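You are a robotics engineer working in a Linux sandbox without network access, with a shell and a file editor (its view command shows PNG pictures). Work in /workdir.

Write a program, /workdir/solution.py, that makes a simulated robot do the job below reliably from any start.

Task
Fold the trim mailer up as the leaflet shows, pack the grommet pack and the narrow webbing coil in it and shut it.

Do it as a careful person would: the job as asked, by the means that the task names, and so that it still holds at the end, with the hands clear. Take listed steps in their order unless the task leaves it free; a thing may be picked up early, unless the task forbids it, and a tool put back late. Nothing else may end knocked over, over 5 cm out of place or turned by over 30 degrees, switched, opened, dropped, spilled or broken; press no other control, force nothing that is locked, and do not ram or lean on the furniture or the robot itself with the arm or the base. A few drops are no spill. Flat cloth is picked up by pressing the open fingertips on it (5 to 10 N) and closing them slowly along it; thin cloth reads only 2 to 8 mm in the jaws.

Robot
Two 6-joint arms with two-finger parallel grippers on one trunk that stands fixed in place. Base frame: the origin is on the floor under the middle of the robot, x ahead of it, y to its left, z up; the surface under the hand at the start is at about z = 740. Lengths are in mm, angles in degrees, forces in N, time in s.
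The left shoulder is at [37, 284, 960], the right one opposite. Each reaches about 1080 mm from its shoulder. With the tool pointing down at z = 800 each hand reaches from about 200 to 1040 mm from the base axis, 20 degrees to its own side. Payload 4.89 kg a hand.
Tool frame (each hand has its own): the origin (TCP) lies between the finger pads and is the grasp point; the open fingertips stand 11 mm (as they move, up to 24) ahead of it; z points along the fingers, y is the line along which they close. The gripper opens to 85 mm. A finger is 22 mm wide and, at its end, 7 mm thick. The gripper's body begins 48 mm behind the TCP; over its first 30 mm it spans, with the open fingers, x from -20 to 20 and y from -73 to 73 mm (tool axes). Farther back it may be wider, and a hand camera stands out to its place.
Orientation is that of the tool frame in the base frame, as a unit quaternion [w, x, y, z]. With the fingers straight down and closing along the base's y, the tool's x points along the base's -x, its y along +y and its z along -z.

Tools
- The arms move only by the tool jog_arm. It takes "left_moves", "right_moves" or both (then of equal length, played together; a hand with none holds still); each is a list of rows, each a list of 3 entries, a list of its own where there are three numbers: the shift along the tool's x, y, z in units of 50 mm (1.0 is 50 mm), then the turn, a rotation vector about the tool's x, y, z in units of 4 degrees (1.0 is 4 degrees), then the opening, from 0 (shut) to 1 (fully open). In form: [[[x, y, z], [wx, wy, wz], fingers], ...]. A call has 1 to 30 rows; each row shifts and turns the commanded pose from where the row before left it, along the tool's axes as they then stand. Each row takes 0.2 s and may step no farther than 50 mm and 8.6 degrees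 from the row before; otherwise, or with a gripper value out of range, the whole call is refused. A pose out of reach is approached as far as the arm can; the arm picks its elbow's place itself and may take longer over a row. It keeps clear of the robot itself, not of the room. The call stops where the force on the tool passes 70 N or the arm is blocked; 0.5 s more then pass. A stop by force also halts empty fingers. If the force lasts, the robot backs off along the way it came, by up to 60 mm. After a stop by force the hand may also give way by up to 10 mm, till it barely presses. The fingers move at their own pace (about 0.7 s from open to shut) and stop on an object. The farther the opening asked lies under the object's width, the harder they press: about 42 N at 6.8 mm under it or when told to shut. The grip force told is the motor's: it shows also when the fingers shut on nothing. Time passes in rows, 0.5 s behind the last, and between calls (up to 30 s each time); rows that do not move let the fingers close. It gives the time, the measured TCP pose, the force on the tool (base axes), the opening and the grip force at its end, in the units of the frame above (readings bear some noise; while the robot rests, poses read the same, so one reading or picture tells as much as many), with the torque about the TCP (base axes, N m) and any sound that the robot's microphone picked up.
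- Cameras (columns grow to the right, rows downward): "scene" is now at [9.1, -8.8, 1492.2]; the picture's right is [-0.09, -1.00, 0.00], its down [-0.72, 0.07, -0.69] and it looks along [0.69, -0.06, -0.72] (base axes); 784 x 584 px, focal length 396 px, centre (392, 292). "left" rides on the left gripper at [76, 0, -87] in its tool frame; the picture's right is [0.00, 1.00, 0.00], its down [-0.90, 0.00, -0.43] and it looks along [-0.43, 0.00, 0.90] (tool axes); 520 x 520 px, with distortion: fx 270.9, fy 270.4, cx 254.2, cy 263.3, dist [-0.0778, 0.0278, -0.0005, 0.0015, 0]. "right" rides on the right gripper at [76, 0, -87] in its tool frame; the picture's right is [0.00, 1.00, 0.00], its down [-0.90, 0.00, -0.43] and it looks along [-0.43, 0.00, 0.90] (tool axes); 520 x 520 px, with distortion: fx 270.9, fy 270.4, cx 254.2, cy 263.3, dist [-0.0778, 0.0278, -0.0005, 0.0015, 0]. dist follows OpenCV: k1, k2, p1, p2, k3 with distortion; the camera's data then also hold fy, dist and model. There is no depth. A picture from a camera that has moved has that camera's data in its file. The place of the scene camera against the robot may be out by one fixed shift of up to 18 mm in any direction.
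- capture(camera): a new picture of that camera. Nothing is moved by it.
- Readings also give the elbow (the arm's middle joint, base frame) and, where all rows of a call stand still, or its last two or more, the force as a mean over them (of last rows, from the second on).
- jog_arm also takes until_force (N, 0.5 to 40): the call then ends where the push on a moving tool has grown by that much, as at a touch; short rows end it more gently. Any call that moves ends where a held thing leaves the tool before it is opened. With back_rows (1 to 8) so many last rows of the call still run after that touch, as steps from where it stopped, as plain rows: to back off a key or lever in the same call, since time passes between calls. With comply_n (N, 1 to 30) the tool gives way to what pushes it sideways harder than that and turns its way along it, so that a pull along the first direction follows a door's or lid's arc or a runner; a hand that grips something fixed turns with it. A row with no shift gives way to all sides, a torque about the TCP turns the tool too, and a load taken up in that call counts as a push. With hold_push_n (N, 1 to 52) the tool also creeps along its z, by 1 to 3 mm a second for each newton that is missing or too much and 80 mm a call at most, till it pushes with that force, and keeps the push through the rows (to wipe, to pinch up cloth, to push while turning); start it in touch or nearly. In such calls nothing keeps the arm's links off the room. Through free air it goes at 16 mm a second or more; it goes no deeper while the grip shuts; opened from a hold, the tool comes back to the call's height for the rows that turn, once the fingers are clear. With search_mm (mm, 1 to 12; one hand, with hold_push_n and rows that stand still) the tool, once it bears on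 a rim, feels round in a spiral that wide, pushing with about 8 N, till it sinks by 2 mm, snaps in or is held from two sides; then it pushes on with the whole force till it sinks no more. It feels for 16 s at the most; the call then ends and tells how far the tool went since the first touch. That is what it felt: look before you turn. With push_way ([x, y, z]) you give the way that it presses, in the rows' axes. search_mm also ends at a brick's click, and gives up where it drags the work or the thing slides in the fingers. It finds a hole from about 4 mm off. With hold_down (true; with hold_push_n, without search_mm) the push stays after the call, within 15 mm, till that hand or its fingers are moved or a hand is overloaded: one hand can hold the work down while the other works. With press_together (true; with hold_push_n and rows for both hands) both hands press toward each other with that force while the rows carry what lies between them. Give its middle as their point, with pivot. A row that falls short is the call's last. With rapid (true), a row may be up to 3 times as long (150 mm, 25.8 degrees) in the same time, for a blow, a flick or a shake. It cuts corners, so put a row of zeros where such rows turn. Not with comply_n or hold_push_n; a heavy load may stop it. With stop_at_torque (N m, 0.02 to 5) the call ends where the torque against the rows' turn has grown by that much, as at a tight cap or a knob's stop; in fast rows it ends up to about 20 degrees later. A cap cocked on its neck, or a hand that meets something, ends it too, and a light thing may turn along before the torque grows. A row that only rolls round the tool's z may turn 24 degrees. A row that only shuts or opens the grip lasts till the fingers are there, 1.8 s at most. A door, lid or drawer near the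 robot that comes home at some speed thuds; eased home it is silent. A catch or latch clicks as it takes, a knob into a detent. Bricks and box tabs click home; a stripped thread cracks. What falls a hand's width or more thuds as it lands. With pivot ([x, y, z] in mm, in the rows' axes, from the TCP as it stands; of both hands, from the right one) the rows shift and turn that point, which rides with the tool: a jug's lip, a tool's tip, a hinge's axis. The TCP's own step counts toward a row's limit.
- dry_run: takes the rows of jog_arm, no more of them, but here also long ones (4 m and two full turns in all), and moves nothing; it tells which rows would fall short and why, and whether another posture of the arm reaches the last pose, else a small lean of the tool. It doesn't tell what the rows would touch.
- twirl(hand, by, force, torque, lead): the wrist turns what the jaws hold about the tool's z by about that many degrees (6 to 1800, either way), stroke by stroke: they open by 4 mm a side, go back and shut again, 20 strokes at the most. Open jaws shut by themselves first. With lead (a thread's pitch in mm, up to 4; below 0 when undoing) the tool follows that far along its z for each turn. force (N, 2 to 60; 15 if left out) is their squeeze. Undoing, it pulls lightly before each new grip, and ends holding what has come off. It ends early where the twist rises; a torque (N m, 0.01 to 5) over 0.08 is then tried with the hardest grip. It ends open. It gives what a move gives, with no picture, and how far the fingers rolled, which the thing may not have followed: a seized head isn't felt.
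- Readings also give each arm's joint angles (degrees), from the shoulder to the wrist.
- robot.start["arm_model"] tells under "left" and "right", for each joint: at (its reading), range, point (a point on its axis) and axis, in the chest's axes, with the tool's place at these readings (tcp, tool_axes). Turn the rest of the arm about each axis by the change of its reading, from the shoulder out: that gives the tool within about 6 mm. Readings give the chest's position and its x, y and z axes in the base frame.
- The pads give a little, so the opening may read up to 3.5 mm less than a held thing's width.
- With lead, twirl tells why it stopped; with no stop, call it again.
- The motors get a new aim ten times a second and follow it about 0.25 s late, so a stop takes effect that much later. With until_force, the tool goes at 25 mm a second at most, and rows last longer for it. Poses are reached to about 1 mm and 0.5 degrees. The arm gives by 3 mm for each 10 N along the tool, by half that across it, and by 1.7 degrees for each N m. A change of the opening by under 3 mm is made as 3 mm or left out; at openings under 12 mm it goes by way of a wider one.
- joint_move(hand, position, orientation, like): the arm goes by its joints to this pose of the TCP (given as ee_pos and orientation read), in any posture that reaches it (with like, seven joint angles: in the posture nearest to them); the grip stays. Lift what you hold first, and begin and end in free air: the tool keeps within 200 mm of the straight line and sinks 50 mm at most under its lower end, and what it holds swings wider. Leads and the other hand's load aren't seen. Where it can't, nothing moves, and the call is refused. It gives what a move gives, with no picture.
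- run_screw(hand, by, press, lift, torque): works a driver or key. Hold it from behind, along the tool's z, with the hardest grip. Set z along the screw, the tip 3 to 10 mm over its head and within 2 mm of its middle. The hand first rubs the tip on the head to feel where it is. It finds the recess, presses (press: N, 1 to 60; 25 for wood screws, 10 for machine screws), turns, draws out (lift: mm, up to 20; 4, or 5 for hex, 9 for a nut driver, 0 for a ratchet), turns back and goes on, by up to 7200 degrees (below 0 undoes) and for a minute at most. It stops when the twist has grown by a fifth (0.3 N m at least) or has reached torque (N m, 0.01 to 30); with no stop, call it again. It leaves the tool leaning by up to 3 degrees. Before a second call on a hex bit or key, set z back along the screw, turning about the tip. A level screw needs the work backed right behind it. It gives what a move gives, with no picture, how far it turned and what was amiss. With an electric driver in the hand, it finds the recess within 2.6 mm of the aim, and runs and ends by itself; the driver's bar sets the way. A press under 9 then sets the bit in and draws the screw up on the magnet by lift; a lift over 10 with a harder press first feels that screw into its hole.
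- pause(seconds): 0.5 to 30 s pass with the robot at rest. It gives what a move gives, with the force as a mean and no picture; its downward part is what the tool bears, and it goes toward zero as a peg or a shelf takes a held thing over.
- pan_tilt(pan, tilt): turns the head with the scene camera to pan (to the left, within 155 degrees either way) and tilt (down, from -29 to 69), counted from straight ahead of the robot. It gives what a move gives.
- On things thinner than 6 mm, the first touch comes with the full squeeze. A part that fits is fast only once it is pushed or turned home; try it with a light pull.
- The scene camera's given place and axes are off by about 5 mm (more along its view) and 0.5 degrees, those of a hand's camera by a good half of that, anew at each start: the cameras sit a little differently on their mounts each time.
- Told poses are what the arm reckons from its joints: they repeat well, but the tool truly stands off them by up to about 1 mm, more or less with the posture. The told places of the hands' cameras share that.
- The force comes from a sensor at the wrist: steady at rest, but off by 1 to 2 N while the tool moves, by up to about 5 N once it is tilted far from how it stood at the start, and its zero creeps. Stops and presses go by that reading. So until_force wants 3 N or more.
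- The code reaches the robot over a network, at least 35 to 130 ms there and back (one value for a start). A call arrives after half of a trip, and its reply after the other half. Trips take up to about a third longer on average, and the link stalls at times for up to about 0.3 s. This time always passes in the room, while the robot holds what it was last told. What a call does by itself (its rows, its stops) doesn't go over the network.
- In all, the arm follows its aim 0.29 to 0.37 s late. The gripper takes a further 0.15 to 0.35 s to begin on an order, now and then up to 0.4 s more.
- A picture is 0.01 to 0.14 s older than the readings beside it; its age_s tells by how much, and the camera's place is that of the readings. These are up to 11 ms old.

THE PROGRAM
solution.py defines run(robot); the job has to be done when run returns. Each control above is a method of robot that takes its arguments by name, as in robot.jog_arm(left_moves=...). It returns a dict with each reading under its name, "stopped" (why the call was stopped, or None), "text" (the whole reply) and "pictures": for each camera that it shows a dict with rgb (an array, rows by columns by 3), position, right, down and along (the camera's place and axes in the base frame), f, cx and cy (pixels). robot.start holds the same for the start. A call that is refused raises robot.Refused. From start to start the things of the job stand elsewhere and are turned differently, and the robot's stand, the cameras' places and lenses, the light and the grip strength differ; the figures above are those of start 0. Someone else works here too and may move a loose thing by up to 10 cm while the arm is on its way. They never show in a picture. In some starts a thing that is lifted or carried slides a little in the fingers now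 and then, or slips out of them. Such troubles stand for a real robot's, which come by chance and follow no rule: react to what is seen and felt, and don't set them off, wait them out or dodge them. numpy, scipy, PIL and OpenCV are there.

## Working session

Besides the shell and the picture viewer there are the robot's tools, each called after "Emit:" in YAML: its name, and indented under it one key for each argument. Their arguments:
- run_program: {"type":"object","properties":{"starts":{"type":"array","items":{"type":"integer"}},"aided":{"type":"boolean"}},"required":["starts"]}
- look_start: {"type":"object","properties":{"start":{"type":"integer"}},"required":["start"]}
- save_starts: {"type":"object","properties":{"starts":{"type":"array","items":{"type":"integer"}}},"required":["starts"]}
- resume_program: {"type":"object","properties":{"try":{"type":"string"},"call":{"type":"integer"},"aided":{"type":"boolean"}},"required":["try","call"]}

Start 0 reads:
time_s: 0.0
left_ee_pos: [521.4, 205.0, 998.3]
left_orientation: [-0.001, 0.0, 1.0, 0.0]
left_wrist_force: [0.0, 0.0, 0.0]
left_moment: [0.0, 0.0, 0.0]
left_width: 85.1
left_gripper_force: 0.0
left_joint angles: [9.7, 3.6, 0.0, 107.9, 111.4, 90.0, 9.7]
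left_elbow: [85.0, 408.8, 1384.0]
right_ee_pos: [589.5, -294.1, 1027.8]
right_orientation: [0.0, 0.0, 1.0, 0.0]
right_wrist_force: [0.0, 0.0, 0.0]
right_moment: [0.0, 0.0, 0.0]
right_width: 85.1
right_gripper_force: 0.0
right_joint angles: [-0.9, 7.0, 0.0, 99.6, 106.6, 90.0, -0.9]
right_elbow: [112.1, -414.0, 1381.8]
chest position: [0.0, -0.0, 960.1]
chest axes: [[1.0, -0.0002, 0.0], [0.0002, 1.0, 0.0], [0.0, 0.0, 1.0]]
head pan, tilt: [-5.3, 46.0]
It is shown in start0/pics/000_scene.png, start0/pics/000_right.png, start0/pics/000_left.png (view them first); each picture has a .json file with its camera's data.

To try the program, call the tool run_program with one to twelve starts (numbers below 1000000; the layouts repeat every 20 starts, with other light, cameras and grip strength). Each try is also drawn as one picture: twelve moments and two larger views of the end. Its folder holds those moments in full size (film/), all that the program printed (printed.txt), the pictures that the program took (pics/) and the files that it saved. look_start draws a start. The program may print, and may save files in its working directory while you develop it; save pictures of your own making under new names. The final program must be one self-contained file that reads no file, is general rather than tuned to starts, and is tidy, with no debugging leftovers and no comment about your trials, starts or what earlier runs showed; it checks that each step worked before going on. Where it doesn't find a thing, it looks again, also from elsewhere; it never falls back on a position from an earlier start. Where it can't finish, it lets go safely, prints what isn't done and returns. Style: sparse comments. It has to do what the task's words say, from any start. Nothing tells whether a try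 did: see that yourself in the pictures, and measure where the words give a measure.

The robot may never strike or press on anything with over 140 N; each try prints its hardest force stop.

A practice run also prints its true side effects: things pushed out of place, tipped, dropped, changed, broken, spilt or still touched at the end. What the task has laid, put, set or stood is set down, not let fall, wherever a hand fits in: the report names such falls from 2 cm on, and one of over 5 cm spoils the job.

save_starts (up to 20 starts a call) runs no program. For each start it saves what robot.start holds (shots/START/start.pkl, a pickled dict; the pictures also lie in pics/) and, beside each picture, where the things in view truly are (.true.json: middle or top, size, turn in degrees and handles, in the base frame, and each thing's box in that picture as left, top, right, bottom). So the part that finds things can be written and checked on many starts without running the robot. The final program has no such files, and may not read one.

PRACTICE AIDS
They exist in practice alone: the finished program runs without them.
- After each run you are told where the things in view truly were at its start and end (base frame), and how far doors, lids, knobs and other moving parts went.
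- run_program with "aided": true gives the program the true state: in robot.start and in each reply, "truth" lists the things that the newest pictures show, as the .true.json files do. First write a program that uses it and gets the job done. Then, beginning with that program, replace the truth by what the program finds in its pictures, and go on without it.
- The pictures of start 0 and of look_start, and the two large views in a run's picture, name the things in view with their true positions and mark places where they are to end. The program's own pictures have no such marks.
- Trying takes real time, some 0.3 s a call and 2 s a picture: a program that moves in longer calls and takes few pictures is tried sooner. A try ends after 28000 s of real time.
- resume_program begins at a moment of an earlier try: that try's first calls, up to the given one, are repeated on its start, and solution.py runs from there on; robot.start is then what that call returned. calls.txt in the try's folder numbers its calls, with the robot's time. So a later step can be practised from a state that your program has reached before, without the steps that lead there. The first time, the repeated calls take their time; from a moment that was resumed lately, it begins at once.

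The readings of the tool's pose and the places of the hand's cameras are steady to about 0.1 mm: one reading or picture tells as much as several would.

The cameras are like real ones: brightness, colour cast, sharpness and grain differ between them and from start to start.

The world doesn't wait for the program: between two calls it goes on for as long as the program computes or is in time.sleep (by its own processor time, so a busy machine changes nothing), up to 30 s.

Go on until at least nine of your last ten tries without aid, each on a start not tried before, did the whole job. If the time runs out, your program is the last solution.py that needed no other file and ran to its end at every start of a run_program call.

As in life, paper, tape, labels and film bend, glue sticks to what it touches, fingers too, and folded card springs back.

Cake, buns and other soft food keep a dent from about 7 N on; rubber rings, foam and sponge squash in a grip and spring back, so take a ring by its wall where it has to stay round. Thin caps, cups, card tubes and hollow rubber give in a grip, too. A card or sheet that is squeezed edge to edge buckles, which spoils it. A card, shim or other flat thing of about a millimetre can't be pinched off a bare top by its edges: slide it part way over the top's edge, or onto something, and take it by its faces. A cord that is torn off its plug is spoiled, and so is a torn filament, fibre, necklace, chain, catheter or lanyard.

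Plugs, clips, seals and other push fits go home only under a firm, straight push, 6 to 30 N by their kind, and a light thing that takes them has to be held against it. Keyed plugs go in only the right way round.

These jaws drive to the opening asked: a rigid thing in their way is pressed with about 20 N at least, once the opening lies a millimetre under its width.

```bash
cd /workdir; ls -laR . | head -50; for f in start0/pics/*.json; do echo $f; cat $f; echo; done; nproc; free -g; python3 -c "import numpy, scipy, cv2, PIL; print(numpy.__version__, scipy.__version__, cv2.__version__, PIL.__version__)"; pip list 2>/dev/null
```

```text
.:
total 16
drwxr-xr-x  4 agent agent 4096 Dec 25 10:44 .
drwxr-xr-x 22 root  root  4096 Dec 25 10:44 ..
drwxr-xr-x  2 agent agent 4096 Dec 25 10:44 pics
drwxr-xr-x  3 agent agent 4096 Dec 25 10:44 start0

./pics:
total 8
drwxr-xr-x 2 agent agent 4096 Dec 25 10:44 .
drwxr-xr-x 4 agent agent 4096 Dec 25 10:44 ..

./start0:
total 12
drwxr-xr-x 3 agent agent 4096 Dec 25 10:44 .
drwxr-xr-x 4 agent agent 4096 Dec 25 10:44 ..
drwxr-xr-x 2 agent agent 4096 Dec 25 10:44 pics

./start0/pics:
total 1424
drwxr-xr-x 2 agent agent   4096 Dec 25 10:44 .
drwxr-xr-x 3 agent agent   4096 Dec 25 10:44 ..
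-rw-r--r-- 1 agent agent    272 Jan  1  1970 000_left.json
-rw-r--r-- 1 agent agent 425475 Jan  1  1970 000_left.png
-rw-r--r-- 1 agent agent    271 Jan  1  1970 000_right.json
-rw-r--r-- 1 agent agent 321666 Jan  1  1970 000_right.png
-rw-r--r-- 1 agent agent    191 Jan  1  1970 000_scene.json
-rw-r--r-- 1 agent agent 685105 Jan  1  1970 000_scene.png
start0/pics/000_left.json
{"position": [445.5, 205.7, 1085.5], "right": [0.0001, 1.0, 0.0009], "down": [0.9029, -0.0005, 0.4298], "along": [0.4298, 0.0008, -0.9029], "f": 270.9, "cx": 254.2, "cy": 263.3, "fy": 270.4, "dist": [-0.0778, 0.0278, -0.0005, 0.0015, 0], "model": "radial", "age_s": 0.049}
start0/pics/000_right.json
{"position": [513.2, -295.1, 1115.0], "right": [0.0003, 1.0, 0.0005], "down": [0.9024, -0.0005, 0.431], "along": [0.431, 0.0003, -0.9024], "f": 270.9, "cx": 254.2, "cy": 263.3, "fy": 270.4, "dist": [-0.0778, 0.0278, -0.0005, 0.0015, 0], "model": "radial", "age_s": 0.036}
start0/pics/000_scene.json
{"position": [9.1, -8.8, 1492.2], "right": [-0.0924, -0.9957, 0.0], "down": [-0.716, 0.0664, -0.695], "along": [0.692, -0.0642, -0.7191], "f": 396.2, "cx": 392.0, "cy": 292.0, "age_s": 0.038}
2
               total        used        free      shared  buff/cache   available
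Mem:               3           0           3           0           0           3
Swap:              0           0           0
2.3.5 1.16.1 4.12.0 12.3.0
```

View /workdir/start0/pics/000_scene.png

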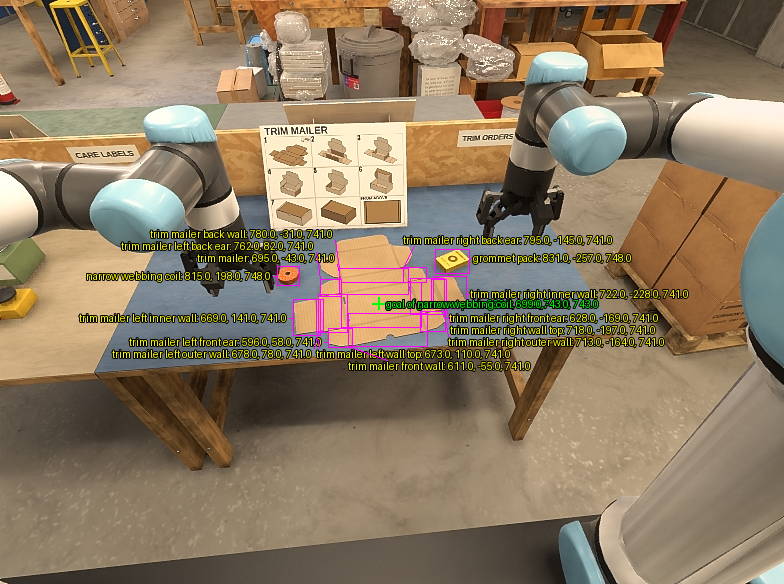

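View /workdir/start0/pics/000_right.png

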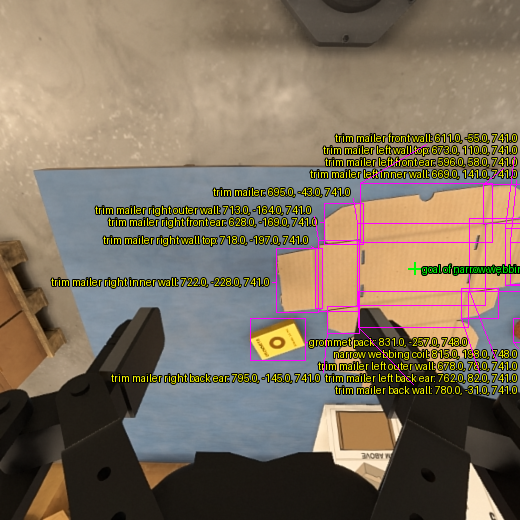

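View /workdir/start0/pics/000_left.png

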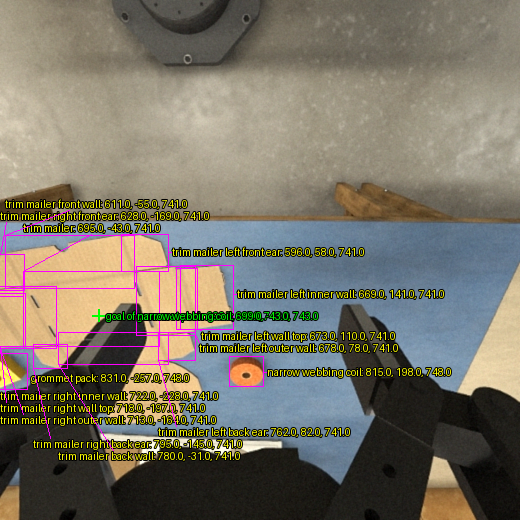

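Emit:
save_starts:
  starts: [0,1,2,3,4,5,6,7,8,9,10,11,12,13,14,15,16,17,18,19]

```text
shots/0: start.pkl, pics/000_scene.true.json, pics/000_right.true.json, pics/000_left.true.json
shots/1: start.pkl, pics/000_scene.true.json, pics/000_right.true.json, pics/000_left.true.json
shots/2: start.pkl, pics/000_scene.true.json, pics/000_right.true.json, pics/000_left.true.json
shots/3: start.pkl, pics/000_scene.true.json, pics/000_right.true.json, pics/000_left.true.json
shots/4: start.pkl, pics/000_scene.true.json, pics/000_right.true.json, pics/000_left.true.json
shots/5: start.pkl, pics/000_scene.true.json, pics/000_right.true.json, pics/000_left.true.json
shots/6: start.pkl, pics/000_scene.true.json, pics/000_right.true.json, pics/000_left.true.json
shots/7: start.pkl, pics/000_scene.true.json, pics/000_right.true.json, pics/000_left.true.json
shots/8: start.pkl, pics/000_scene.true.json, pics/000_right.true.json, pics/000_left.true.json
shots/9: start.pkl, pics/000_scene.true.json, pics/000_right.true.json, pics/000_left.true.json
shots/10: start.pkl, pics/000_scene.true.json, pics/000_right.true.json, pics/000_left.true.json
shots/11: start.pkl, pics/000_scene.true.json, pics/000_right.true.json, pics/000_left.true.json
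shots/12: start.pkl, pics/000_scene.true.json, pics/000_right.true.json, pics/000_left.true.json
shots/13: start.pkl, pics/000_scene.true.json, pics/000_right.true.json, pics/000_left.true.json
shots/14: start.pkl, pics/000_scene.true.json, pics/000_right.true.json, pics/000_left.true.json
shots/15: start.pkl, pics/000_scene.true.json, pics/000_right.true.json, pics/000_left.true.json
shots/16: start.pkl, pics/000_scene.true.json, pics/000_right.true.json, pics/000_left.true.json
shots/17: start.pkl, pics/000_scene.true.json, pics/000_right.true.json, pics/000_left.true.json
shots/18: start.pkl, pics/000_scene.true.json, pics/000_right.true.json, pics/000_left.true.json
shots/19: start.pkl, pics/000_scene.true.json, pics/000_right.true.json, pics/000_left.true.json
```

```bash
cd /workdir; ls shots/0 shots/0/pics; cat shots/0/pics/000_scene.true.json; echo; python3 -c "
import pickle
d=pickle.load(open('shots/0/start.pkl','rb'))
for k,v in d.items():
    if k=='pictures':
        for c,p in v.items(): print(c,{a:(b if a!='rgb' else b.shape) for a,b in p.items()})
    else: print(k,':',v)
"
```

```text
shots/0:
pics
start.pkl

shots/0/pics:
000_left.json
000_left.png
000_left.true.json
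000_right.json
000_right.png
000_right.true.json
000_scene.json
000_scene.png
000_scene.true.json
{"time_s": 0.0, "things": [{"name": "trim mailer", "centre": [695.0, -43.0, 741.0], "size": [186.0, 113.0, 3.0], "yaw": -82.0, "tilt": 0, "foot_top_z": [740.0, 743.0], "box": [341, 282, 421, 327]}, {"name": "grommet pack", "centre": [831.0, -257.0, 748.0], "size": [52.0, 80.0, 17.0], "yaw": -155.0, "tilt": 0, "foot_top_z": [740.0, 757.0], "box": [435, 249, 469, 273]}, {"name": "trim mailer inside", "top": [699.0, -43.0, 743.0], "size": [142.0, 86.0], "yaw": -82.0}, {"name": "narrow webbing coil", "centre": [815.0, 198.0, 748.0], "size": [56.0, 56.0, 16.0], "yaw": -17.0, "tilt": 0, "foot_top_z": [740.0, 756.0], "box": [277, 266, 299, 285]}, {"name": "trim mailer left inner wall", "centre": [669.0, 141.0, 741.0], "handles": [[666.0, 162.0, 741.0]], "moves": "turns", "axis": [0.99, 0.14, 0.0], "pivot": [673.0, 113.0, 741.0], "now": 0.0, "shut_open": [90.0, 0.0], "box": [293, 299, 320, 335]}, {"name": "trim mailer left front ear", "centre": [596.0, 58.0, 741.0], "handles": [[597.0, 78.0, 741.0]], "moves": "turns", "axis": [0.99, 0.14, 0.0], "pivot": [597.0, 33.0, 741.0], "now": -0.0, "shut_open": [90.0, 0.0], "box": [328, 328, 352, 347]}, {"name": "trim mailer left wall top", "centre": [673.0, 110.0, 741.0], "moves": "turns", "axis": [0.99, 0.14, 0.0], "pivot": [674.0, 106.0, 741.0], "now": 0.0, "shut_open": [90.0, 0.0], "box": [316, 299, 323, 331]}, {"name": "trim mailer right front ear", "centre": [628.0, -169.0, 741.0], "handles": [[635.0, -188.0, 741.0]], "moves": "turns", "axis": [-0.99, -0.14, 0.0], "pivot": [623.0, -145.0, 741.0], "now": -0.0, "shut_open": [90.0, 0.0], "box": [420, 311, 445, 331]}, {"name": "trim mailer right inner wall", "centre": [722.0, -228.0, 741.0],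 "handles": [[725.0, -248.0, 741.0]], "moves": "turns", "axis": [-0.99, -0.14, 0.0], "pivot": [718.0, -200.0, 741.0], "now": 0.0, "shut_open": [90.0, 0.0], "box": [433, 276, 466, 308]}, {"name": "trim mailer left outer wall", "centre": [678.0, 78.0, 741.0], "moves": "turns", "axis": [0.99, 0.14, 0.0], "pivot": [682.0, 49.0, 741.0], "now": -0.0, "shut_open": [90.0, 0.0], "box": [318, 294, 347, 332]}, {"name": "trim mailer right wall top", "centre": [718.0, -197.0, 741.0], "moves": "turns", "axis": [-0.99, -0.14, 0.0], "pivot": [717.0, -193.0, 741.0], "now": 0.0, "shut_open": [90.0, 0.0], "box": [431, 279, 446, 308]}, {"name": "trim mailer right outer wall", "centre": [713.0, -164.0, 741.0], "moves": "turns", "axis": [-0.99, -0.14, 0.0], "pivot": [709.0, -136.0, 741.0], "now": -0.0, "shut_open": [90.0, 0.0], "box": [410, 278, 444, 314]}, {"name": "trim mailer left back ear", "centre": [762.0, 82.0, 741.0], "handles": [[755.0, 101.0, 741.0]], "moves": "turns", "axis": [0.99, 0.14, 0.0], "pivot": [768.0, 58.0, 741.0], "now": 0.0, "shut_open": [90.0, 0.0], "box": [320, 279, 341, 296]}, {"name": "trim mailer front wall", "centre": [611.0, -55.0, 741.0], "moves": "turns", "axis": [-0.14, 0.99, 0.0], "pivot": [639.0, -51.0, 741.0], "now": 0.0, "shut_open": [90.0, 0.0], "box": [348, 313, 427, 346]}, {"name": "trim mailer right back ear", "centre": [795.0, -145.0, 741.0], "handles": [[794.0, -165.0, 741.0]], "moves": "turns", "axis": [-0.99, -0.14, 0.0], "pivot": [794.0, -120.0, 741.0], "now": 0.0, "shut_open": [90.0, 0.0], "box": [403, 267, 426, 282]}, {"name": "trim mailer back wall", "centre": [780.0, -31.0, 741.0], "moves": "turns", "axis": [0.14, -0.99, 0.0], "pivot": [751.0, -35.0, 741.0], "now": -0.0, "shut_open": [90.0, 0.0], "box": [339, 268, 408, 294]}]}
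stopped : None
text : time_s: 0.0
left_ee_pos: [521.4, 205.0, 998.3]
left_orientation: [-0.001, 0.0, 1.0, 0.0]
left_wrist_force: [0.0, 0.0, 0.0]
left_moment: [0.0, 0.0, 0.0]
left_width: 85.1
left_gripper_force: 0.0
left_joint angles: [9.7, 3.6, 0.0, 107.9, 111.4, 90.0, 9.7]
left_elbow: [85.0, 408.8, 1384.0]
right_ee_pos: [589.5, -294.1, 1027.8]
right_orientation: [0.0, 0.0, 1.0, 0.0]
right_wrist_force: [0.0, 0.0, 0.0]
right_moment: [0.0, 0.0, 0.0]
right_width: 85.1
right_gripper_force: 0.0
right_joint angles: [-0.9, 7.0, 0.0, 99.6, 106.6, 90.0, -0.9]
right_elbow: [112.1, -414.0, 1381.8]
chest position: [0.0, -0.0, 960.1]
chest axes: [[1.0, -0.0002, 0.0], [0.0002, 1.0, 0.0], [0.0, 0.0, 1.0]]
head pan, tilt: [-5.3, 46.0]
time_s : 0.0
left_ee_pos : [521.4, 205.0, 998.3]
left_orientation : [-0.001, 0.0, 1.0, 0.0]
left_wrist_force : [0.0, 0.0, 0.0]
left_moment : [0.0, 0.0, 0.0]
left_width : 85.1
left_gripper_force : 0.0
left_joint angles : [9.7, 3.6, 0.0, 107.9, 111.4, 90.0, 9.7]
left_elbow : [85.0, 408.8, 1384.0]
right_ee_pos : [589.5, -294.1, 1027.8]
right_orientation : [0.0, 0.0, 1.0, 0.0]
right_wrist_force : [0.0, 0.0, 0.0]
right_moment : [0.0, 0.0, 0.0]
right_width : 85.1
right_gripper_force : 0.0
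right_joint angles : [-0.9, 7.0, 0.0, 99.6, 106.6, 90.0, -0.9]
right_elbow : [112.1, -414.0, 1381.8]
chest position : [0.0, -0.0, 960.1]
chest axes : [[1.0, -0.0002, 0.0], [0.0002, 1.0, 0.0], [0.0, 0.0, 1.0]]
head pan, tilt : [-5.3, 46.0]
scene {'position': array([   9.1,   -8.8, 1492.2]), 'right': array([-0.0924, -0.9957,  0.    ]), 'down': array([-0.716 ,  0.0664, -0.695 ]), 'along': array([ 0.692 , -0.0642, -0.7191]), 'f': 396.2, 'cx': 392.0, 'cy': 292.0, 'age_s': 0.038, 'rgb': (584, 784, 3)}
right {'position': array([ 513.2, -295.1, 1115. ]), 'right': array([3.e-04, 1.e+00, 5.e-04]), 'down': array([ 9.024e-01, -5.000e-04,  4.310e-01]), 'along': array([ 4.310e-01,  3.000e-04, -9.024e-01]), 'f': 270.9, 'cx': 254.2, 'cy': 263.3, 'fy': 270.4, 'dist': array([-0.0778,  0.0278, -0.0005,  0.0015,  0.    ]), 'model': 'radial', 'age_s': 0.036, 'rgb': (520, 520, 3)}
left {'position': array([ 445.5,  205.7, 1085.5]), 'right': array([1.e-04, 1.e+00, 9.e-04]), 'down': array([ 9.029e-01, -5.000e-04,  4.298e-01]), 'along': array([ 4.298e-01,  8.000e-04, -9.029e-01]), 'f': 270.9, 'cx': 254.2, 'cy': 263.3, 'fy': 270.4, 'dist': array([-0.0778,  0.0278, -0.0005,  0.0015,  0.    ]), 'model': 'radial', 'age_s': 0.049, 'rgb': (520, 520, 3)}
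arm_model : {'left': {'at': [9.72, 3.58, 0.0, 107.9, 111.4, 90.03, 9.7], 'range': [[-170.0, 170.0], [-95.0, 112.0], [0.0, 0.0], [2.0, 164.0], [-66.0, 273.0], [-170.0, 170.0], [-175.0, 175.0]], 'point': [[60.0, 420.0, 0.0], [36.7, 284.0, 0.0], [36.7, 284.0, 0.0], [85.0, 408.6, 424.2], [444.5, 347.1, 280.6], [423.1, 221.9, 280.6], [521.5, 205.1, 180.5]], 'axis': [[0.0, 0.0, -1.0], [0.1688, 0.9857, 0.0], [0.0, 0.0, 0.0], [0.1688, 0.9857, 0.0], [-0.1688, -0.9857, 0.0], [0.9857, -0.1688, -0.0013], [0.0012, -0.0007, 1.0]], 'slides': [False, False, False, False, False, False, False], 'tcp': [521.4, 205.2, 38.5], 'tool_axes': [[-1.0, 0.0003, 0.0012], [0.0003, 1.0, 0.0007], [-0.0012, 0.0007, -1.0]]}, 'right': {'at': [-0.89, 6.97, 0.0, 99.64, 106.63, 89.97, -0.87], 'range': [[-170.0, 170.0], [-95.0, 112.0], [0.0, 0.0], [2.0, 164.0], [-66.0, 273.0], [-170.0, 170.0], [-175.0, 175.0]], 'point': [[60.0, -420.0, 0.0], [62.2, -282.0, 0.0], [62.2, -282.0, 0.0], [111.7, -413.8, 421.9], [487.3, -419.7, 309.8], [489.2, -292.7, 309.8], [589.3, -294.2, 209.9]], 'axis': [[0.0, 0.0, 1.0], [0.0156, 0.9999, 0.0], [0.0, 0.0, 0.0], [0.0156, 0.9999, 0.0], [-0.0156, -0.9999, 0.0], [-0.9999, 0.0156, -0.0005], [0.0005, 0.0005, -1.0]], 'slides': [False, False, False, False, False, False, False], 'tcp': [589.3, -294.1, 67.8], 'tool_axes': [[-1.0, 0.0003, -0.0005], [0.0003, 1.0, 0.0005], [0.0005, 0.0005, -1.0]]}}
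```

```bash
cd /workdir; python3 -c "
import json,pickle,numpy as np
for s in range(20):
    T={}
    for c in ['scene','left','right']:
        for t in json.load(open(f'shots/{s}/pics/000_{c}.true.json'))['things']: T[t['name']]=t
    d=pickle.load(open(f'shots/{s}/start.pkl','rb'))
    print(s,[(n.replace('trim mailer','M'),t.get('centre',t.get('top')),t['size'],t['yaw']) for n,t in T.items() if 'size' in t])
    print('    ',[n.replace('trim mailer ','') for n in T if 'size' not in T[n]][12:], d['left_ee_pos'],d['right_ee_pos'],d['chest position'],d['head pan, tilt'])
"
python3 -c "
from PIL import Image
W=Image.new('RGB',(5*400,4*300))
for s in range(20):
    im=Image.open(f'/workdir/shots/{s}/pics/000_scene.png').crop((192,90,592,390))
    W.paste(im,((s%5)*400,(s//5)*300))
W.save('/workdir/all.png')
im=Image.open('/workdir/shots/0/pics/000_scene.png').crop((250,110,490,360)).resize((1200,1250),Image.LANCZOS).save('/workdir/z.png')
"
```

```text
0 [('M', [695.0, -43.0, 741.0], [186.0, 113.0, 3.0], -82.0), ('grommet pack', [831.0, -257.0, 748.0], [52.0, 80.0, 17.0], -155.0), ('M inside', [699.0, -43.0, 743.0], [142.0, 86.0], -82.0), ('narrow webbing coil', [815.0, 198.0, 748.0], [56.0, 56.0, 16.0], -17.0)]
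     [] [521.4, 205.0, 998.3] [589.5, -294.1, 1027.8] [0.0, -0.0, 960.1] [-5.3, 46.0]
1 [('M', [669.0, -23.0, 741.0], [186.0, 113.0, 3.0], -100.0), ('grommet pack', [828.0, -299.0, 748.0], [52.0, 80.0, 17.0], 153.0), ('M inside', [673.0, -24.0, 743.0], [142.0, 86.0], -100.0), ('narrow webbing coil', [876.0, 176.0, 748.0], [56.0, 56.0, 16.0], 48.0)]
     [] [666.4, 233.8, 1031.5] [612.5, -337.5, 1047.4] [-0.1, 0.0, 960.1] [-2.3, 45.1]
2 [('M', [691.0, -113.0, 741.0], [186.0, 113.0, 3.0], -114.0), ('grommet pack', [938.0, -340.0, 748.0], [52.0, 80.0, 17.0], 178.0), ('M inside', [695.0, -115.0, 743.0], [142.0, 86.0], -114.0), ('narrow webbing coil', [795.0, 179.0, 748.0], [56.0, 56.0, 16.0], 158.0)]
     [] [574.4, 152.5, 1072.0] [367.6, -656.0, 1014.9] [-0.0, -0.2, 960.1] [-1.9, 44.3]
3 [('M', [705.0, -85.0, 741.0], [186.0, 113.0, 3.0], -101.0), ('grommet pack', [851.0, -490.0, 748.0], [52.0, 80.0, 17.0], -106.0), ('M inside', [709.0, -85.0, 743.0], [142.0, 86.0], -101.0), ('narrow webbing coil', [878.0, 192.0, 748.0], [56.0, 56.0, 16.0], -110.0)]
     [] [550.7, 104.8, 1059.1] [364.0, -659.4, 999.6] [0.1, 0.1, 960.0] [-11.7, 44.1]
4 [('M', [796.0, 55.0, 741.0], [186.0, 113.0, 3.0], 159.0), ('grommet pack', [925.0, -329.0, 748.0], [52.0, 80.0, 17.0], 6.0), ('M inside', [795.0, 51.0, 743.0], [142.0, 86.0], 159.0), ('narrow webbing coil', [871.0, 224.0, 748.0], [56.0, 56.0, 16.0], -90.0)]
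     [] [627.7, 236.5, 1040.2] [710.5, -349.4, 988.1] [-0.0, 0.1, 960.0] [-6.1, 43.7]
5 [('M', [690.0, 30.0, 741.0], [186.0, 113.0, 3.0], -90.0), ('grommet pack', [751.0, -246.0, 748.0], [52.0, 80.0, 17.0], 20.0), ('M inside', [694.0, 30.0, 743.0], [142.0, 86.0], -90.0), ('narrow webbing coil', [818.0, 324.0, 748.0], [56.0, 56.0, 16.0], -70.0)]
     [] [614.8, 225.9, 987.8] [533.8, -171.6, 985.6] [0.0, -0.1, 959.9] [2.7, 45.8]
6 [('M', [683.0, 57.0, 741.0], [186.0, 113.0, 3.0], -96.0), ('grommet pack', [725.0, -352.0, 748.0], [52.0, 80.0, 17.0], -121.0), ('M inside', [687.0, 57.0, 743.0], [142.0, 86.0], -96.0), ('narrow webbing coil', [827.0, 286.0, 748.0], [56.0, 56.0, 16.0], 138.0)]
     [] [564.5, 316.6, 998.4] [614.3, -177.8, 1055.3] [-0.1, 0.1, 959.9] [-2.2, 46.1]
7 [('M', [709.0, 98.0, 741.0], [186.0, 113.0, 3.0], -57.0), ('grommet pack', [955.0, -186.0, 748.0], [52.0, 80.0, 17.0], -112.0), ('M inside', [712.0, 100.0, 743.0], [142.0, 86.0], -57.0), ('narrow webbing coil', [813.0, 382.0, 748.0], [56.0, 56.0, 16.0], 9.0)]
     [] [674.8, 407.1, 1029.3] [412.5, -571.8, 1151.1] [0.0, 0.1, 960.1] [3.9, 44.4]
8 [('M', [717.0, -42.0, 741.0], [186.0, 113.0, 3.0], -105.0), ('grommet pack', [783.0, -232.0, 748.0], [52.0, 80.0, 17.0], -83.0), ('M inside', [720.0, -43.0, 743.0], [142.0, 86.0], -105.0), ('narrow webbing coil', [910.0, 322.0, 748.0], [56.0, 56.0, 16.0], 166.0)]
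     [] [640.2, 334.7, 1065.5] [684.9, -274.0, 998.2] [-0.1, -0.2, 960.0] [1.5, 44.5]
9 [('M', [756.0, 97.0, 741.0], [186.0, 113.0, 3.0], 140.0), ('grommet pack', [970.0, -309.0, 748.0], [52.0, 80.0, 17.0], -40.0), ('M inside', [753.0, 94.0, 743.0], [142.0, 86.0], 140.0), ('narrow webbing coil', [902.0, 260.0, 748.0], [56.0, 56.0, 16.0], -57.0)]
     [] [651.3, 369.8, 1075.4] [642.0, -228.7, 1065.3] [0.0, -0.1, 960.0] [1.3, 43.5]
10 [('M', [726.0, 7.0, 741.0], [186.0, 113.0, 3.0], -100.0), ('grommet pack', [918.0, -275.0, 748.0], [52.0, 80.0, 17.0], -109.0), ('M inside', [730.0, 6.0, 743.0], [142.0, 86.0], -100.0), ('narrow webbing coil', [861.0, 225.0, 748.0], [56.0, 56.0, 16.0], -125.0)]
     [] [692.7, 236.8, 1006.1] [614.1, -336.7, 1029.3] [-0.1, -0.1, 960.0] [-5.4, 44.1]
11 [('M', [736.0, 57.0, 741.0], [186.0, 113.0, 3.0], -89.0), ('grommet pack', [856.0, -204.0, 748.0], [52.0, 80.0, 17.0], -73.0), ('M inside', [740.0, 57.0, 743.0], [142.0, 86.0], -89.0), ('narrow webbing coil', [979.0, 309.0, 748.0], [56.0, 56.0, 16.0], 103.0)]
     [] [627.9, 343.9, 994.5] [407.5, -591.1, 972.6] [0.1, 0.0, 960.0] [-0.3, 42.7]
12 [('M', [722.0, -8.0, 741.0], [186.0, 113.0, 3.0], -57.0), ('grommet pack', [784.0, -384.0, 748.0], [52.0, 80.0, 17.0], 83.0), ('M inside', [725.0, -6.0, 743.0], [142.0, 86.0], -57.0), ('narrow webbing coil', [818.0, 298.0, 748.0], [56.0, 56.0, 16.0], -154.0)]
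     [] [667.3, 282.6, 1080.7] [575.3, -204.8, 985.5] [-0.0, -0.0, 960.1] [-6.1, 46.3]
13 [('M', [699.0, -1.0, 741.0], [186.0, 113.0, 3.0], -63.0), ('grommet pack', [839.0, -225.0, 748.0], [52.0, 80.0, 17.0], 83.0), ('M inside', [702.0, 1.0, 743.0], [142.0, 86.0], -63.0), ('narrow webbing coil', [708.0, 278.0, 748.0], [56.0, 56.0, 16.0], -68.0)]
     [] [520.8, 207.7, 1033.0] [567.8, -173.6, 1045.1] [0.0, 0.1, 960.1] [14.8, 37.2]
14 [('M', [727.0, -114.0, 741.0], [186.0, 113.0, 3.0], -76.0), ('grommet pack', [850.0, -407.0, 748.0], [52.0, 80.0, 17.0], 66.0), ('M inside', [731.0, -113.0, 743.0], [142.0, 86.0], -76.0), ('narrow webbing coil', [818.0, 207.0, 748.0], [56.0, 56.0, 16.0], 129.0)]
     [] [551.0, 100.6, 1021.6] [550.4, -380.2, 1046.7] [0.1, -0.0, 959.9] [-8.2, 44.1]
15 [('M', [809.0, -31.0, 741.0], [186.0, 113.0, 3.0], 98.0), ('grommet pack', [773.0, -346.0, 748.0], [52.0, 80.0, 17.0], -116.0), ('M inside', [805.0, -32.0, 743.0], [142.0, 86.0], 98.0), ('narrow webbing coil', [906.0, 212.0, 748.0], [56.0, 56.0, 16.0], 126.0)]
     [] [512.9, 226.5, 1038.2] [540.3, -317.1, 1015.9] [-0.1, 0.0, 959.9] [5.3, 39.3]
16 [('M', [715.0, 60.0, 741.0], [186.0, 113.0, 3.0], -92.0), ('grommet pack', [916.0, -247.0, 748.0], [52.0, 80.0, 17.0], 18.0), ('M inside', [719.0, 60.0, 743.0], [142.0, 86.0], -92.0), ('narrow webbing coil', [916.0, 291.0, 748.0], [56.0, 56.0, 16.0], 93.0)]
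     [] [635.0, 296.6, 1047.2] [617.2, -156.1, 1027.5] [-0.2, 0.0, 960.1] [0.6, 44.3]
17 [('M', [768.0, 76.0, 741.0], [186.0, 113.0, 3.0], 153.0), ('grommet pack', [940.0, -302.0, 748.0], [52.0, 80.0, 17.0], 87.0), ('M inside', [766.0, 72.0, 743.0], [142.0, 86.0], 153.0), ('narrow webbing coil', [829.0, 324.0, 748.0], [56.0, 56.0, 16.0], -113.0)]
     [] [691.1, 345.9, 1066.6] [683.6, -283.8, 979.3] [0.0, -0.0, 960.1] [11.5, 37.9]
18 [('M', [781.0, 3.0, 741.0], [186.0, 113.0, 3.0], 156.0), ('grommet pack', [931.0, -197.0, 748.0], [52.0, 80.0, 17.0], -61.0), ('M inside', [779.0, -1.0, 743.0], [142.0, 86.0], 156.0), ('narrow webbing coil', [926.0, 150.0, 748.0], [56.0, 56.0, 16.0], -36.0)]
     [] [567.1, 212.0, 992.9] [626.4, -245.0, 1029.0] [-0.0, 0.2, 959.9] [-11.9, 42.5]
19 [('M', [763.0, -52.0, 741.0], [186.0, 113.0, 3.0], 34.0), ('grommet pack', [852.0, -241.0, 748.0], [52.0, 80.0, 17.0], 45.0), ('M inside', [761.0, -49.0, 743.0], [142.0, 86.0], 34.0), ('narrow webbing coil', [667.0, 276.0, 748.0], [56.0, 56.0, 16.0], 125.0)]
     [] [596.6, 297.6, 1017.3] [574.6, -249.1, 1071.9] [-0.2, 0.1, 959.9] [1.1, 45.6]
```

View /workdir/all.png

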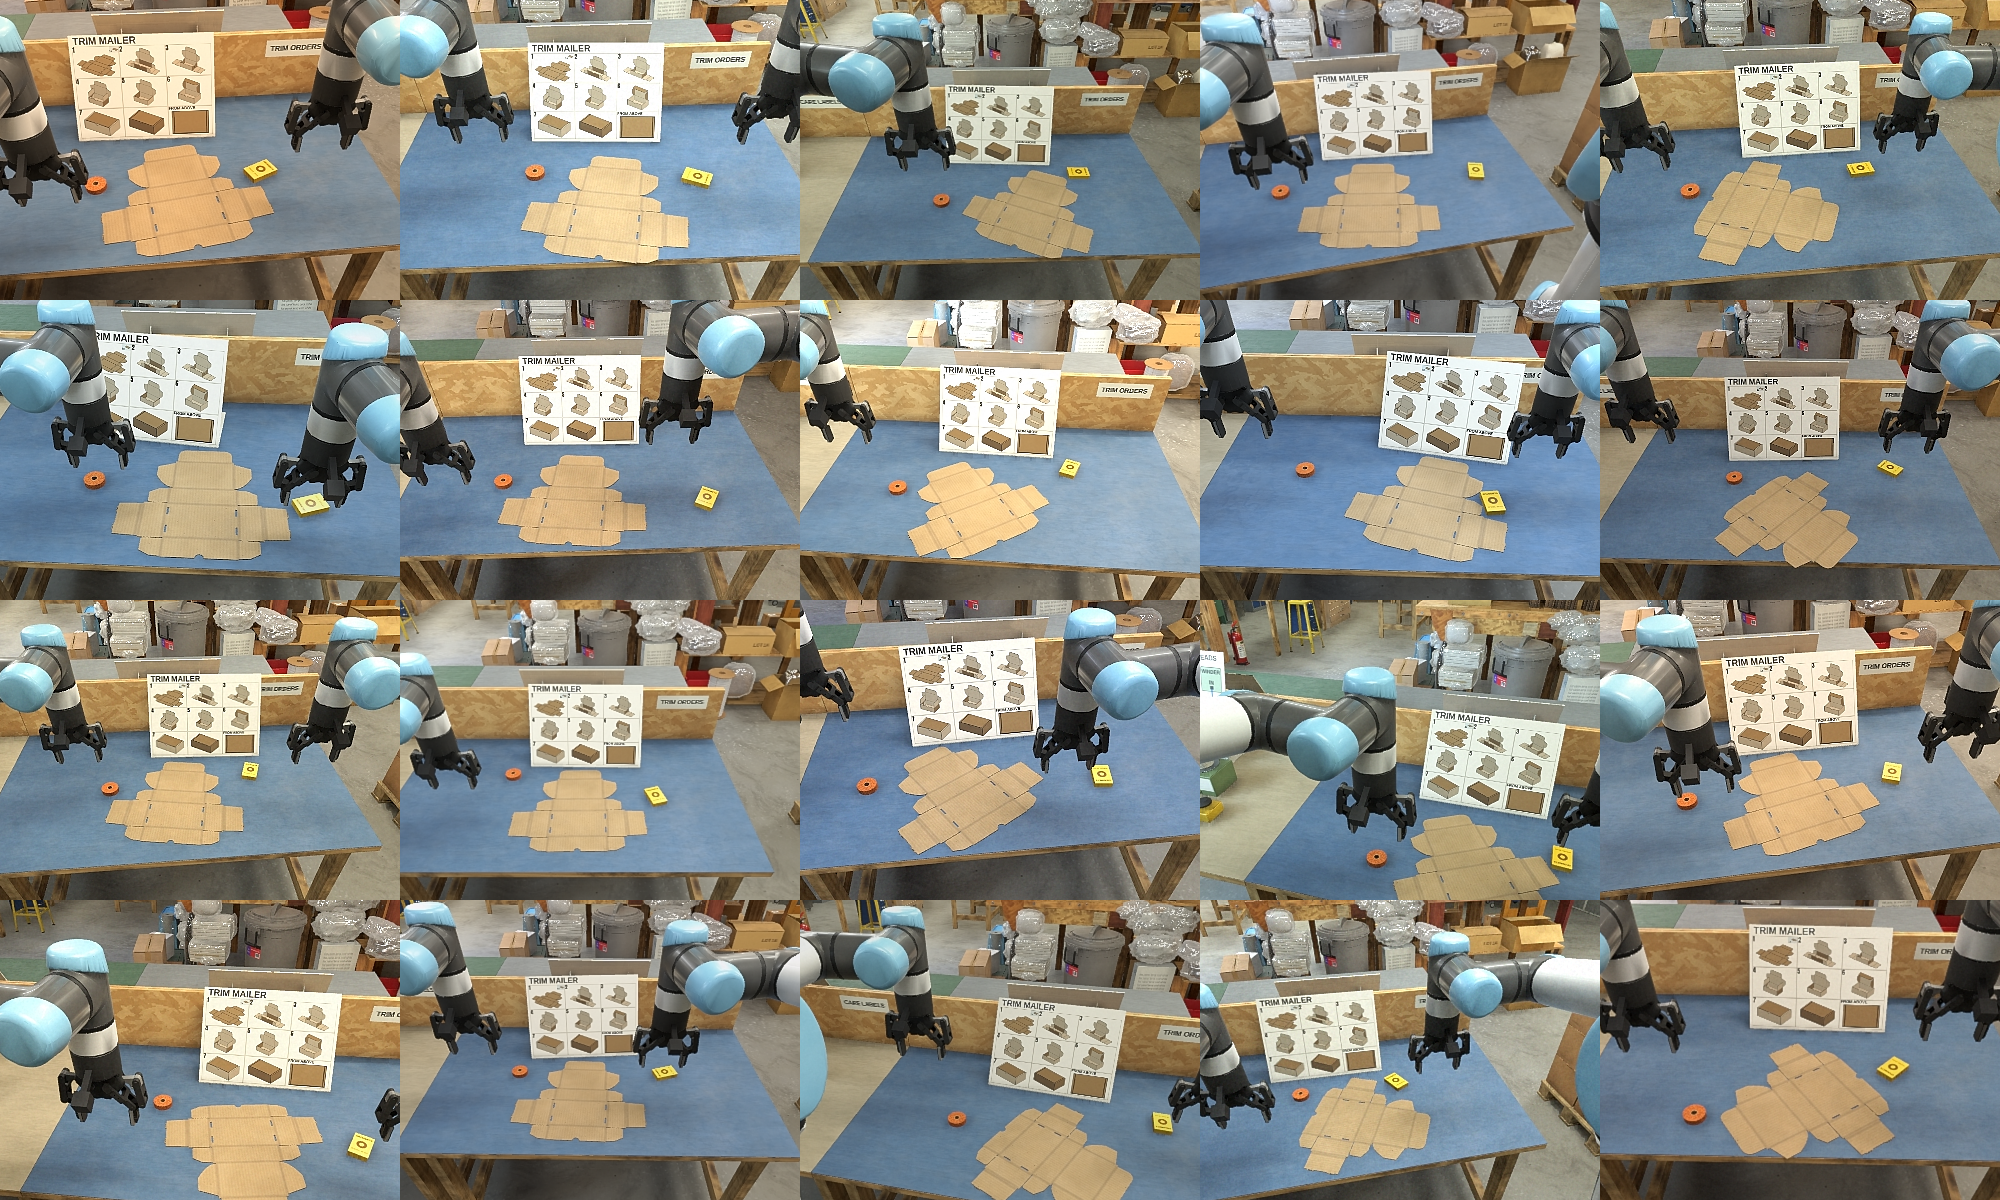

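View /workdir/z.png

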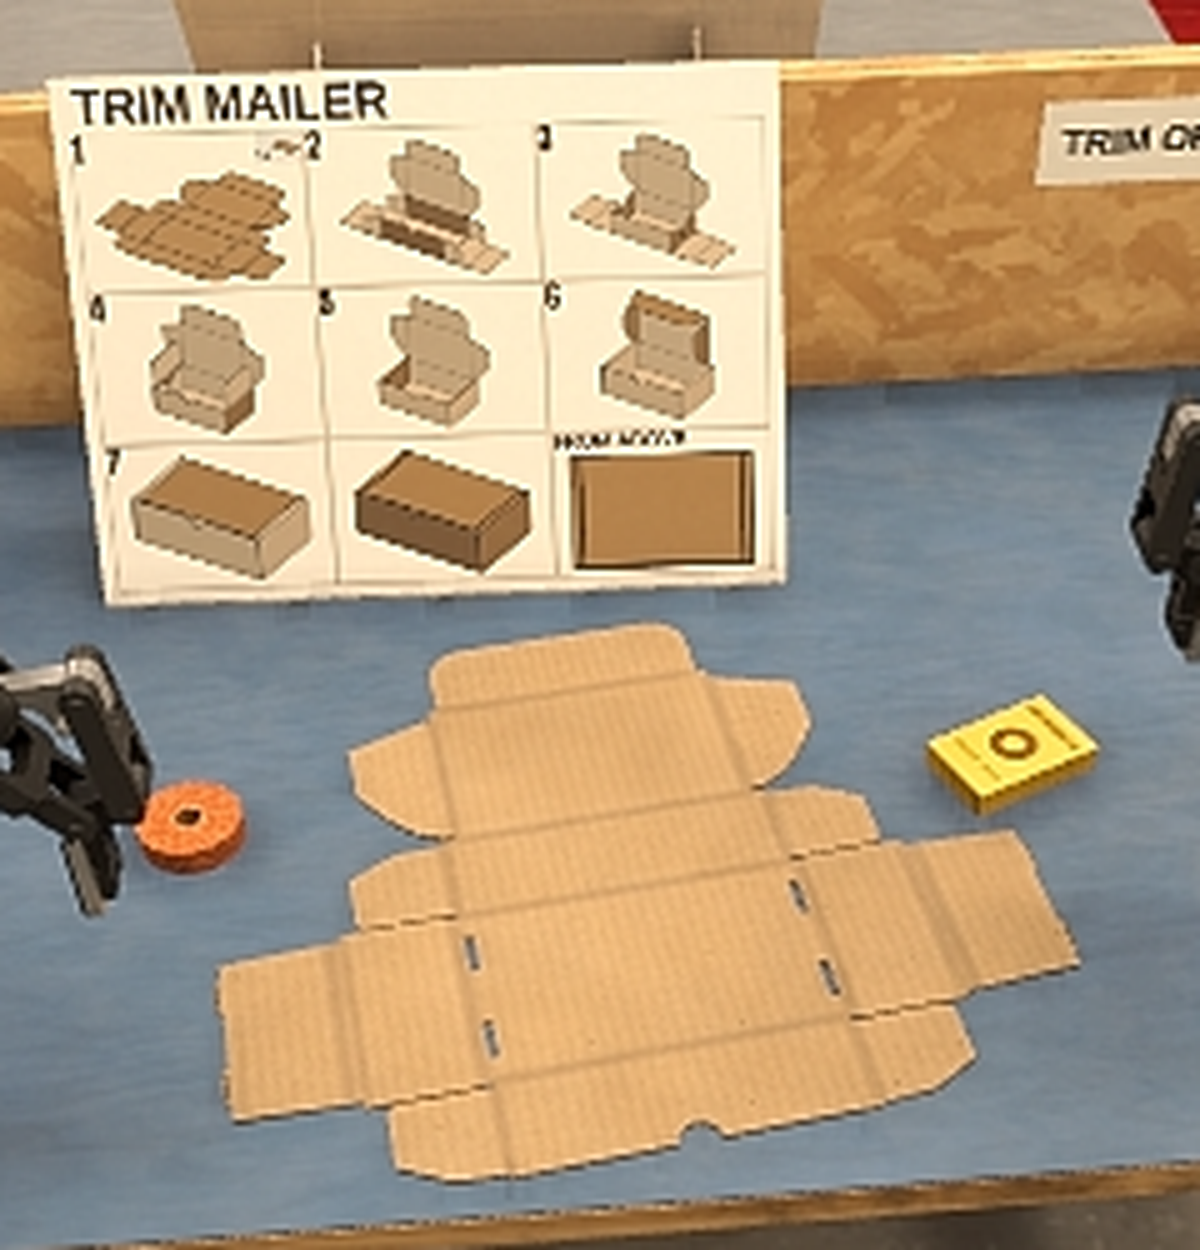

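```bash
mkdir -p /workdir/dev && cd /workdir && cat > dev/lib0.py <<'EOF'
import numpy as np, cv2, time
from scipy.spatial.transform import Rotation as Rot

def quat_R(q): return Rot.from_quat([q[1], q[2], q[3], q[0]]).as_matrix()
def R_quat(R):
    q = Rot.from_matrix(R).as_quat(); return [float(q[3]), float(q[0]), float(q[1]), float(q[2])]
def rot(axis, deg):
    a = np.asarray(axis, float); return Rot.from_rotvec(a / np.linalg.norm(a) * np.radians(deg)).as_matrix()
DOWN = np.diag([-1., 1., -1.])
V = lambda *a: np.array(a, float)

class Bot:
    def __init__(s, robot):
        s.r = robot; s.last = robot.start
        s.cmd = {h: s.pose(h) for h in ('left', 'right')}
        s.op = {h: min(1., s.last[h + '_width'] / 85.) for h in ('left', 'right')}
    def pose(s, h): return np.array(s.last[h + '_ee_pos'], float), quat_R(s.last[h + '_orientation'])
    def force(s, h): return np.array(s.last[h + '_wrist_force'], float)
    def rows(s, h, poses):
        p, R = s.cmd[h]; out = []
        for q, Q, o in poses:
            out.append([list(map(float, R.T @ (q - p) / 50)), list(map(float, np.degrees(Rot.from_matrix(R.T @ Q).as_rotvec()) / 4)), float(o)])
            p, R = q, Q
        return out
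    def line(s, h, q, Q=None, o=None, step=30., n=None, start=None):
        p, R = start or s.cmd[h]
        Q = R if Q is None else Q; o = s.op[h] if o is None else o
        w = Rot.from_matrix(R.T @ Q).as_rotvec()
        n = n or max(1, int(np.ceil(max(np.linalg.norm(q - p) / step, np.degrees(np.linalg.norm(w)) / 8.))))
        return [(p + (q - p) * k / n, R @ Rot.from_rotvec(w * k / n).as_matrix(), o) for k in range(1, n + 1)]
    def play(s, paths, **kw):
        n = max(len(v) for v in paths.values())
        paths = {h: v + [v[-1]] * (n - len(v)) for h, v in paths.items()}
        for i in range(0, n, 30):
            a = {h + '_moves': s.rows(h, v[i:i + 30]) for h, v in paths.items()}
            s.last = s.r.jog_arm(**a, **kw)
            for h, v in paths.items():
                e = v[i:i + 30][-1]; s.cmd[h] = (e[0], e[1]); s.op[h] = e[2]
            if s.last['stopped']:
                print('STOP', s.last['stopped'])
                for h in paths: s.cmd[h] = s.pose(h)
                break
        return s.last
    def go(s, h, q, Q=None, o=None, step=30., **kw):
        return s.play({h: s.line(h, np.array(q, float), Q, o, step)}, **kw)
EOF
cat dev/lib0.py > solution.py; cat >> solution.py <<'EOF'

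def run(robot):
    b = Bot(robot)
    print([a for a in dir(robot) if not a.startswith('_')])
    t=time.time()
    r = b.go('right', [640, -43, 960], DOWN)
    print(time.time()-t, r['text'], list(r.keys()), list(r['pictures'].keys()))
    r = b.go('left', [520, 350, 1000], DOWN)
    t=time.time()
    r = robot.capture(camera='right'); print(time.time()-t, r['text'], list(r.keys()))
    print(r.get('truth'))
    b.go('right', [760, -43, 900], rot([0,1,0],25)@DOWN)
    robot.capture(camera='right')
    b.go('right', [860, -43, 900], rot([0,1,0],25)@DOWN)
    robot.capture(camera='right')
    b.go('right', [860, -0, 930], rot([0,1,0],-45)@DOWN)
    robot.capture(camera='right')
    b.go('right', [700, -200, 900], DOWN, 0.)
    robot.capture(camera='right')
    b.go('left', [700, 0, 900], rot([1,0,0],-80)@DOWN, 1.)
    robot.capture(camera='left')
    robot.capture(camera='scene')
    print(b.last['text'])
EOF
```

```text
(no output)
```

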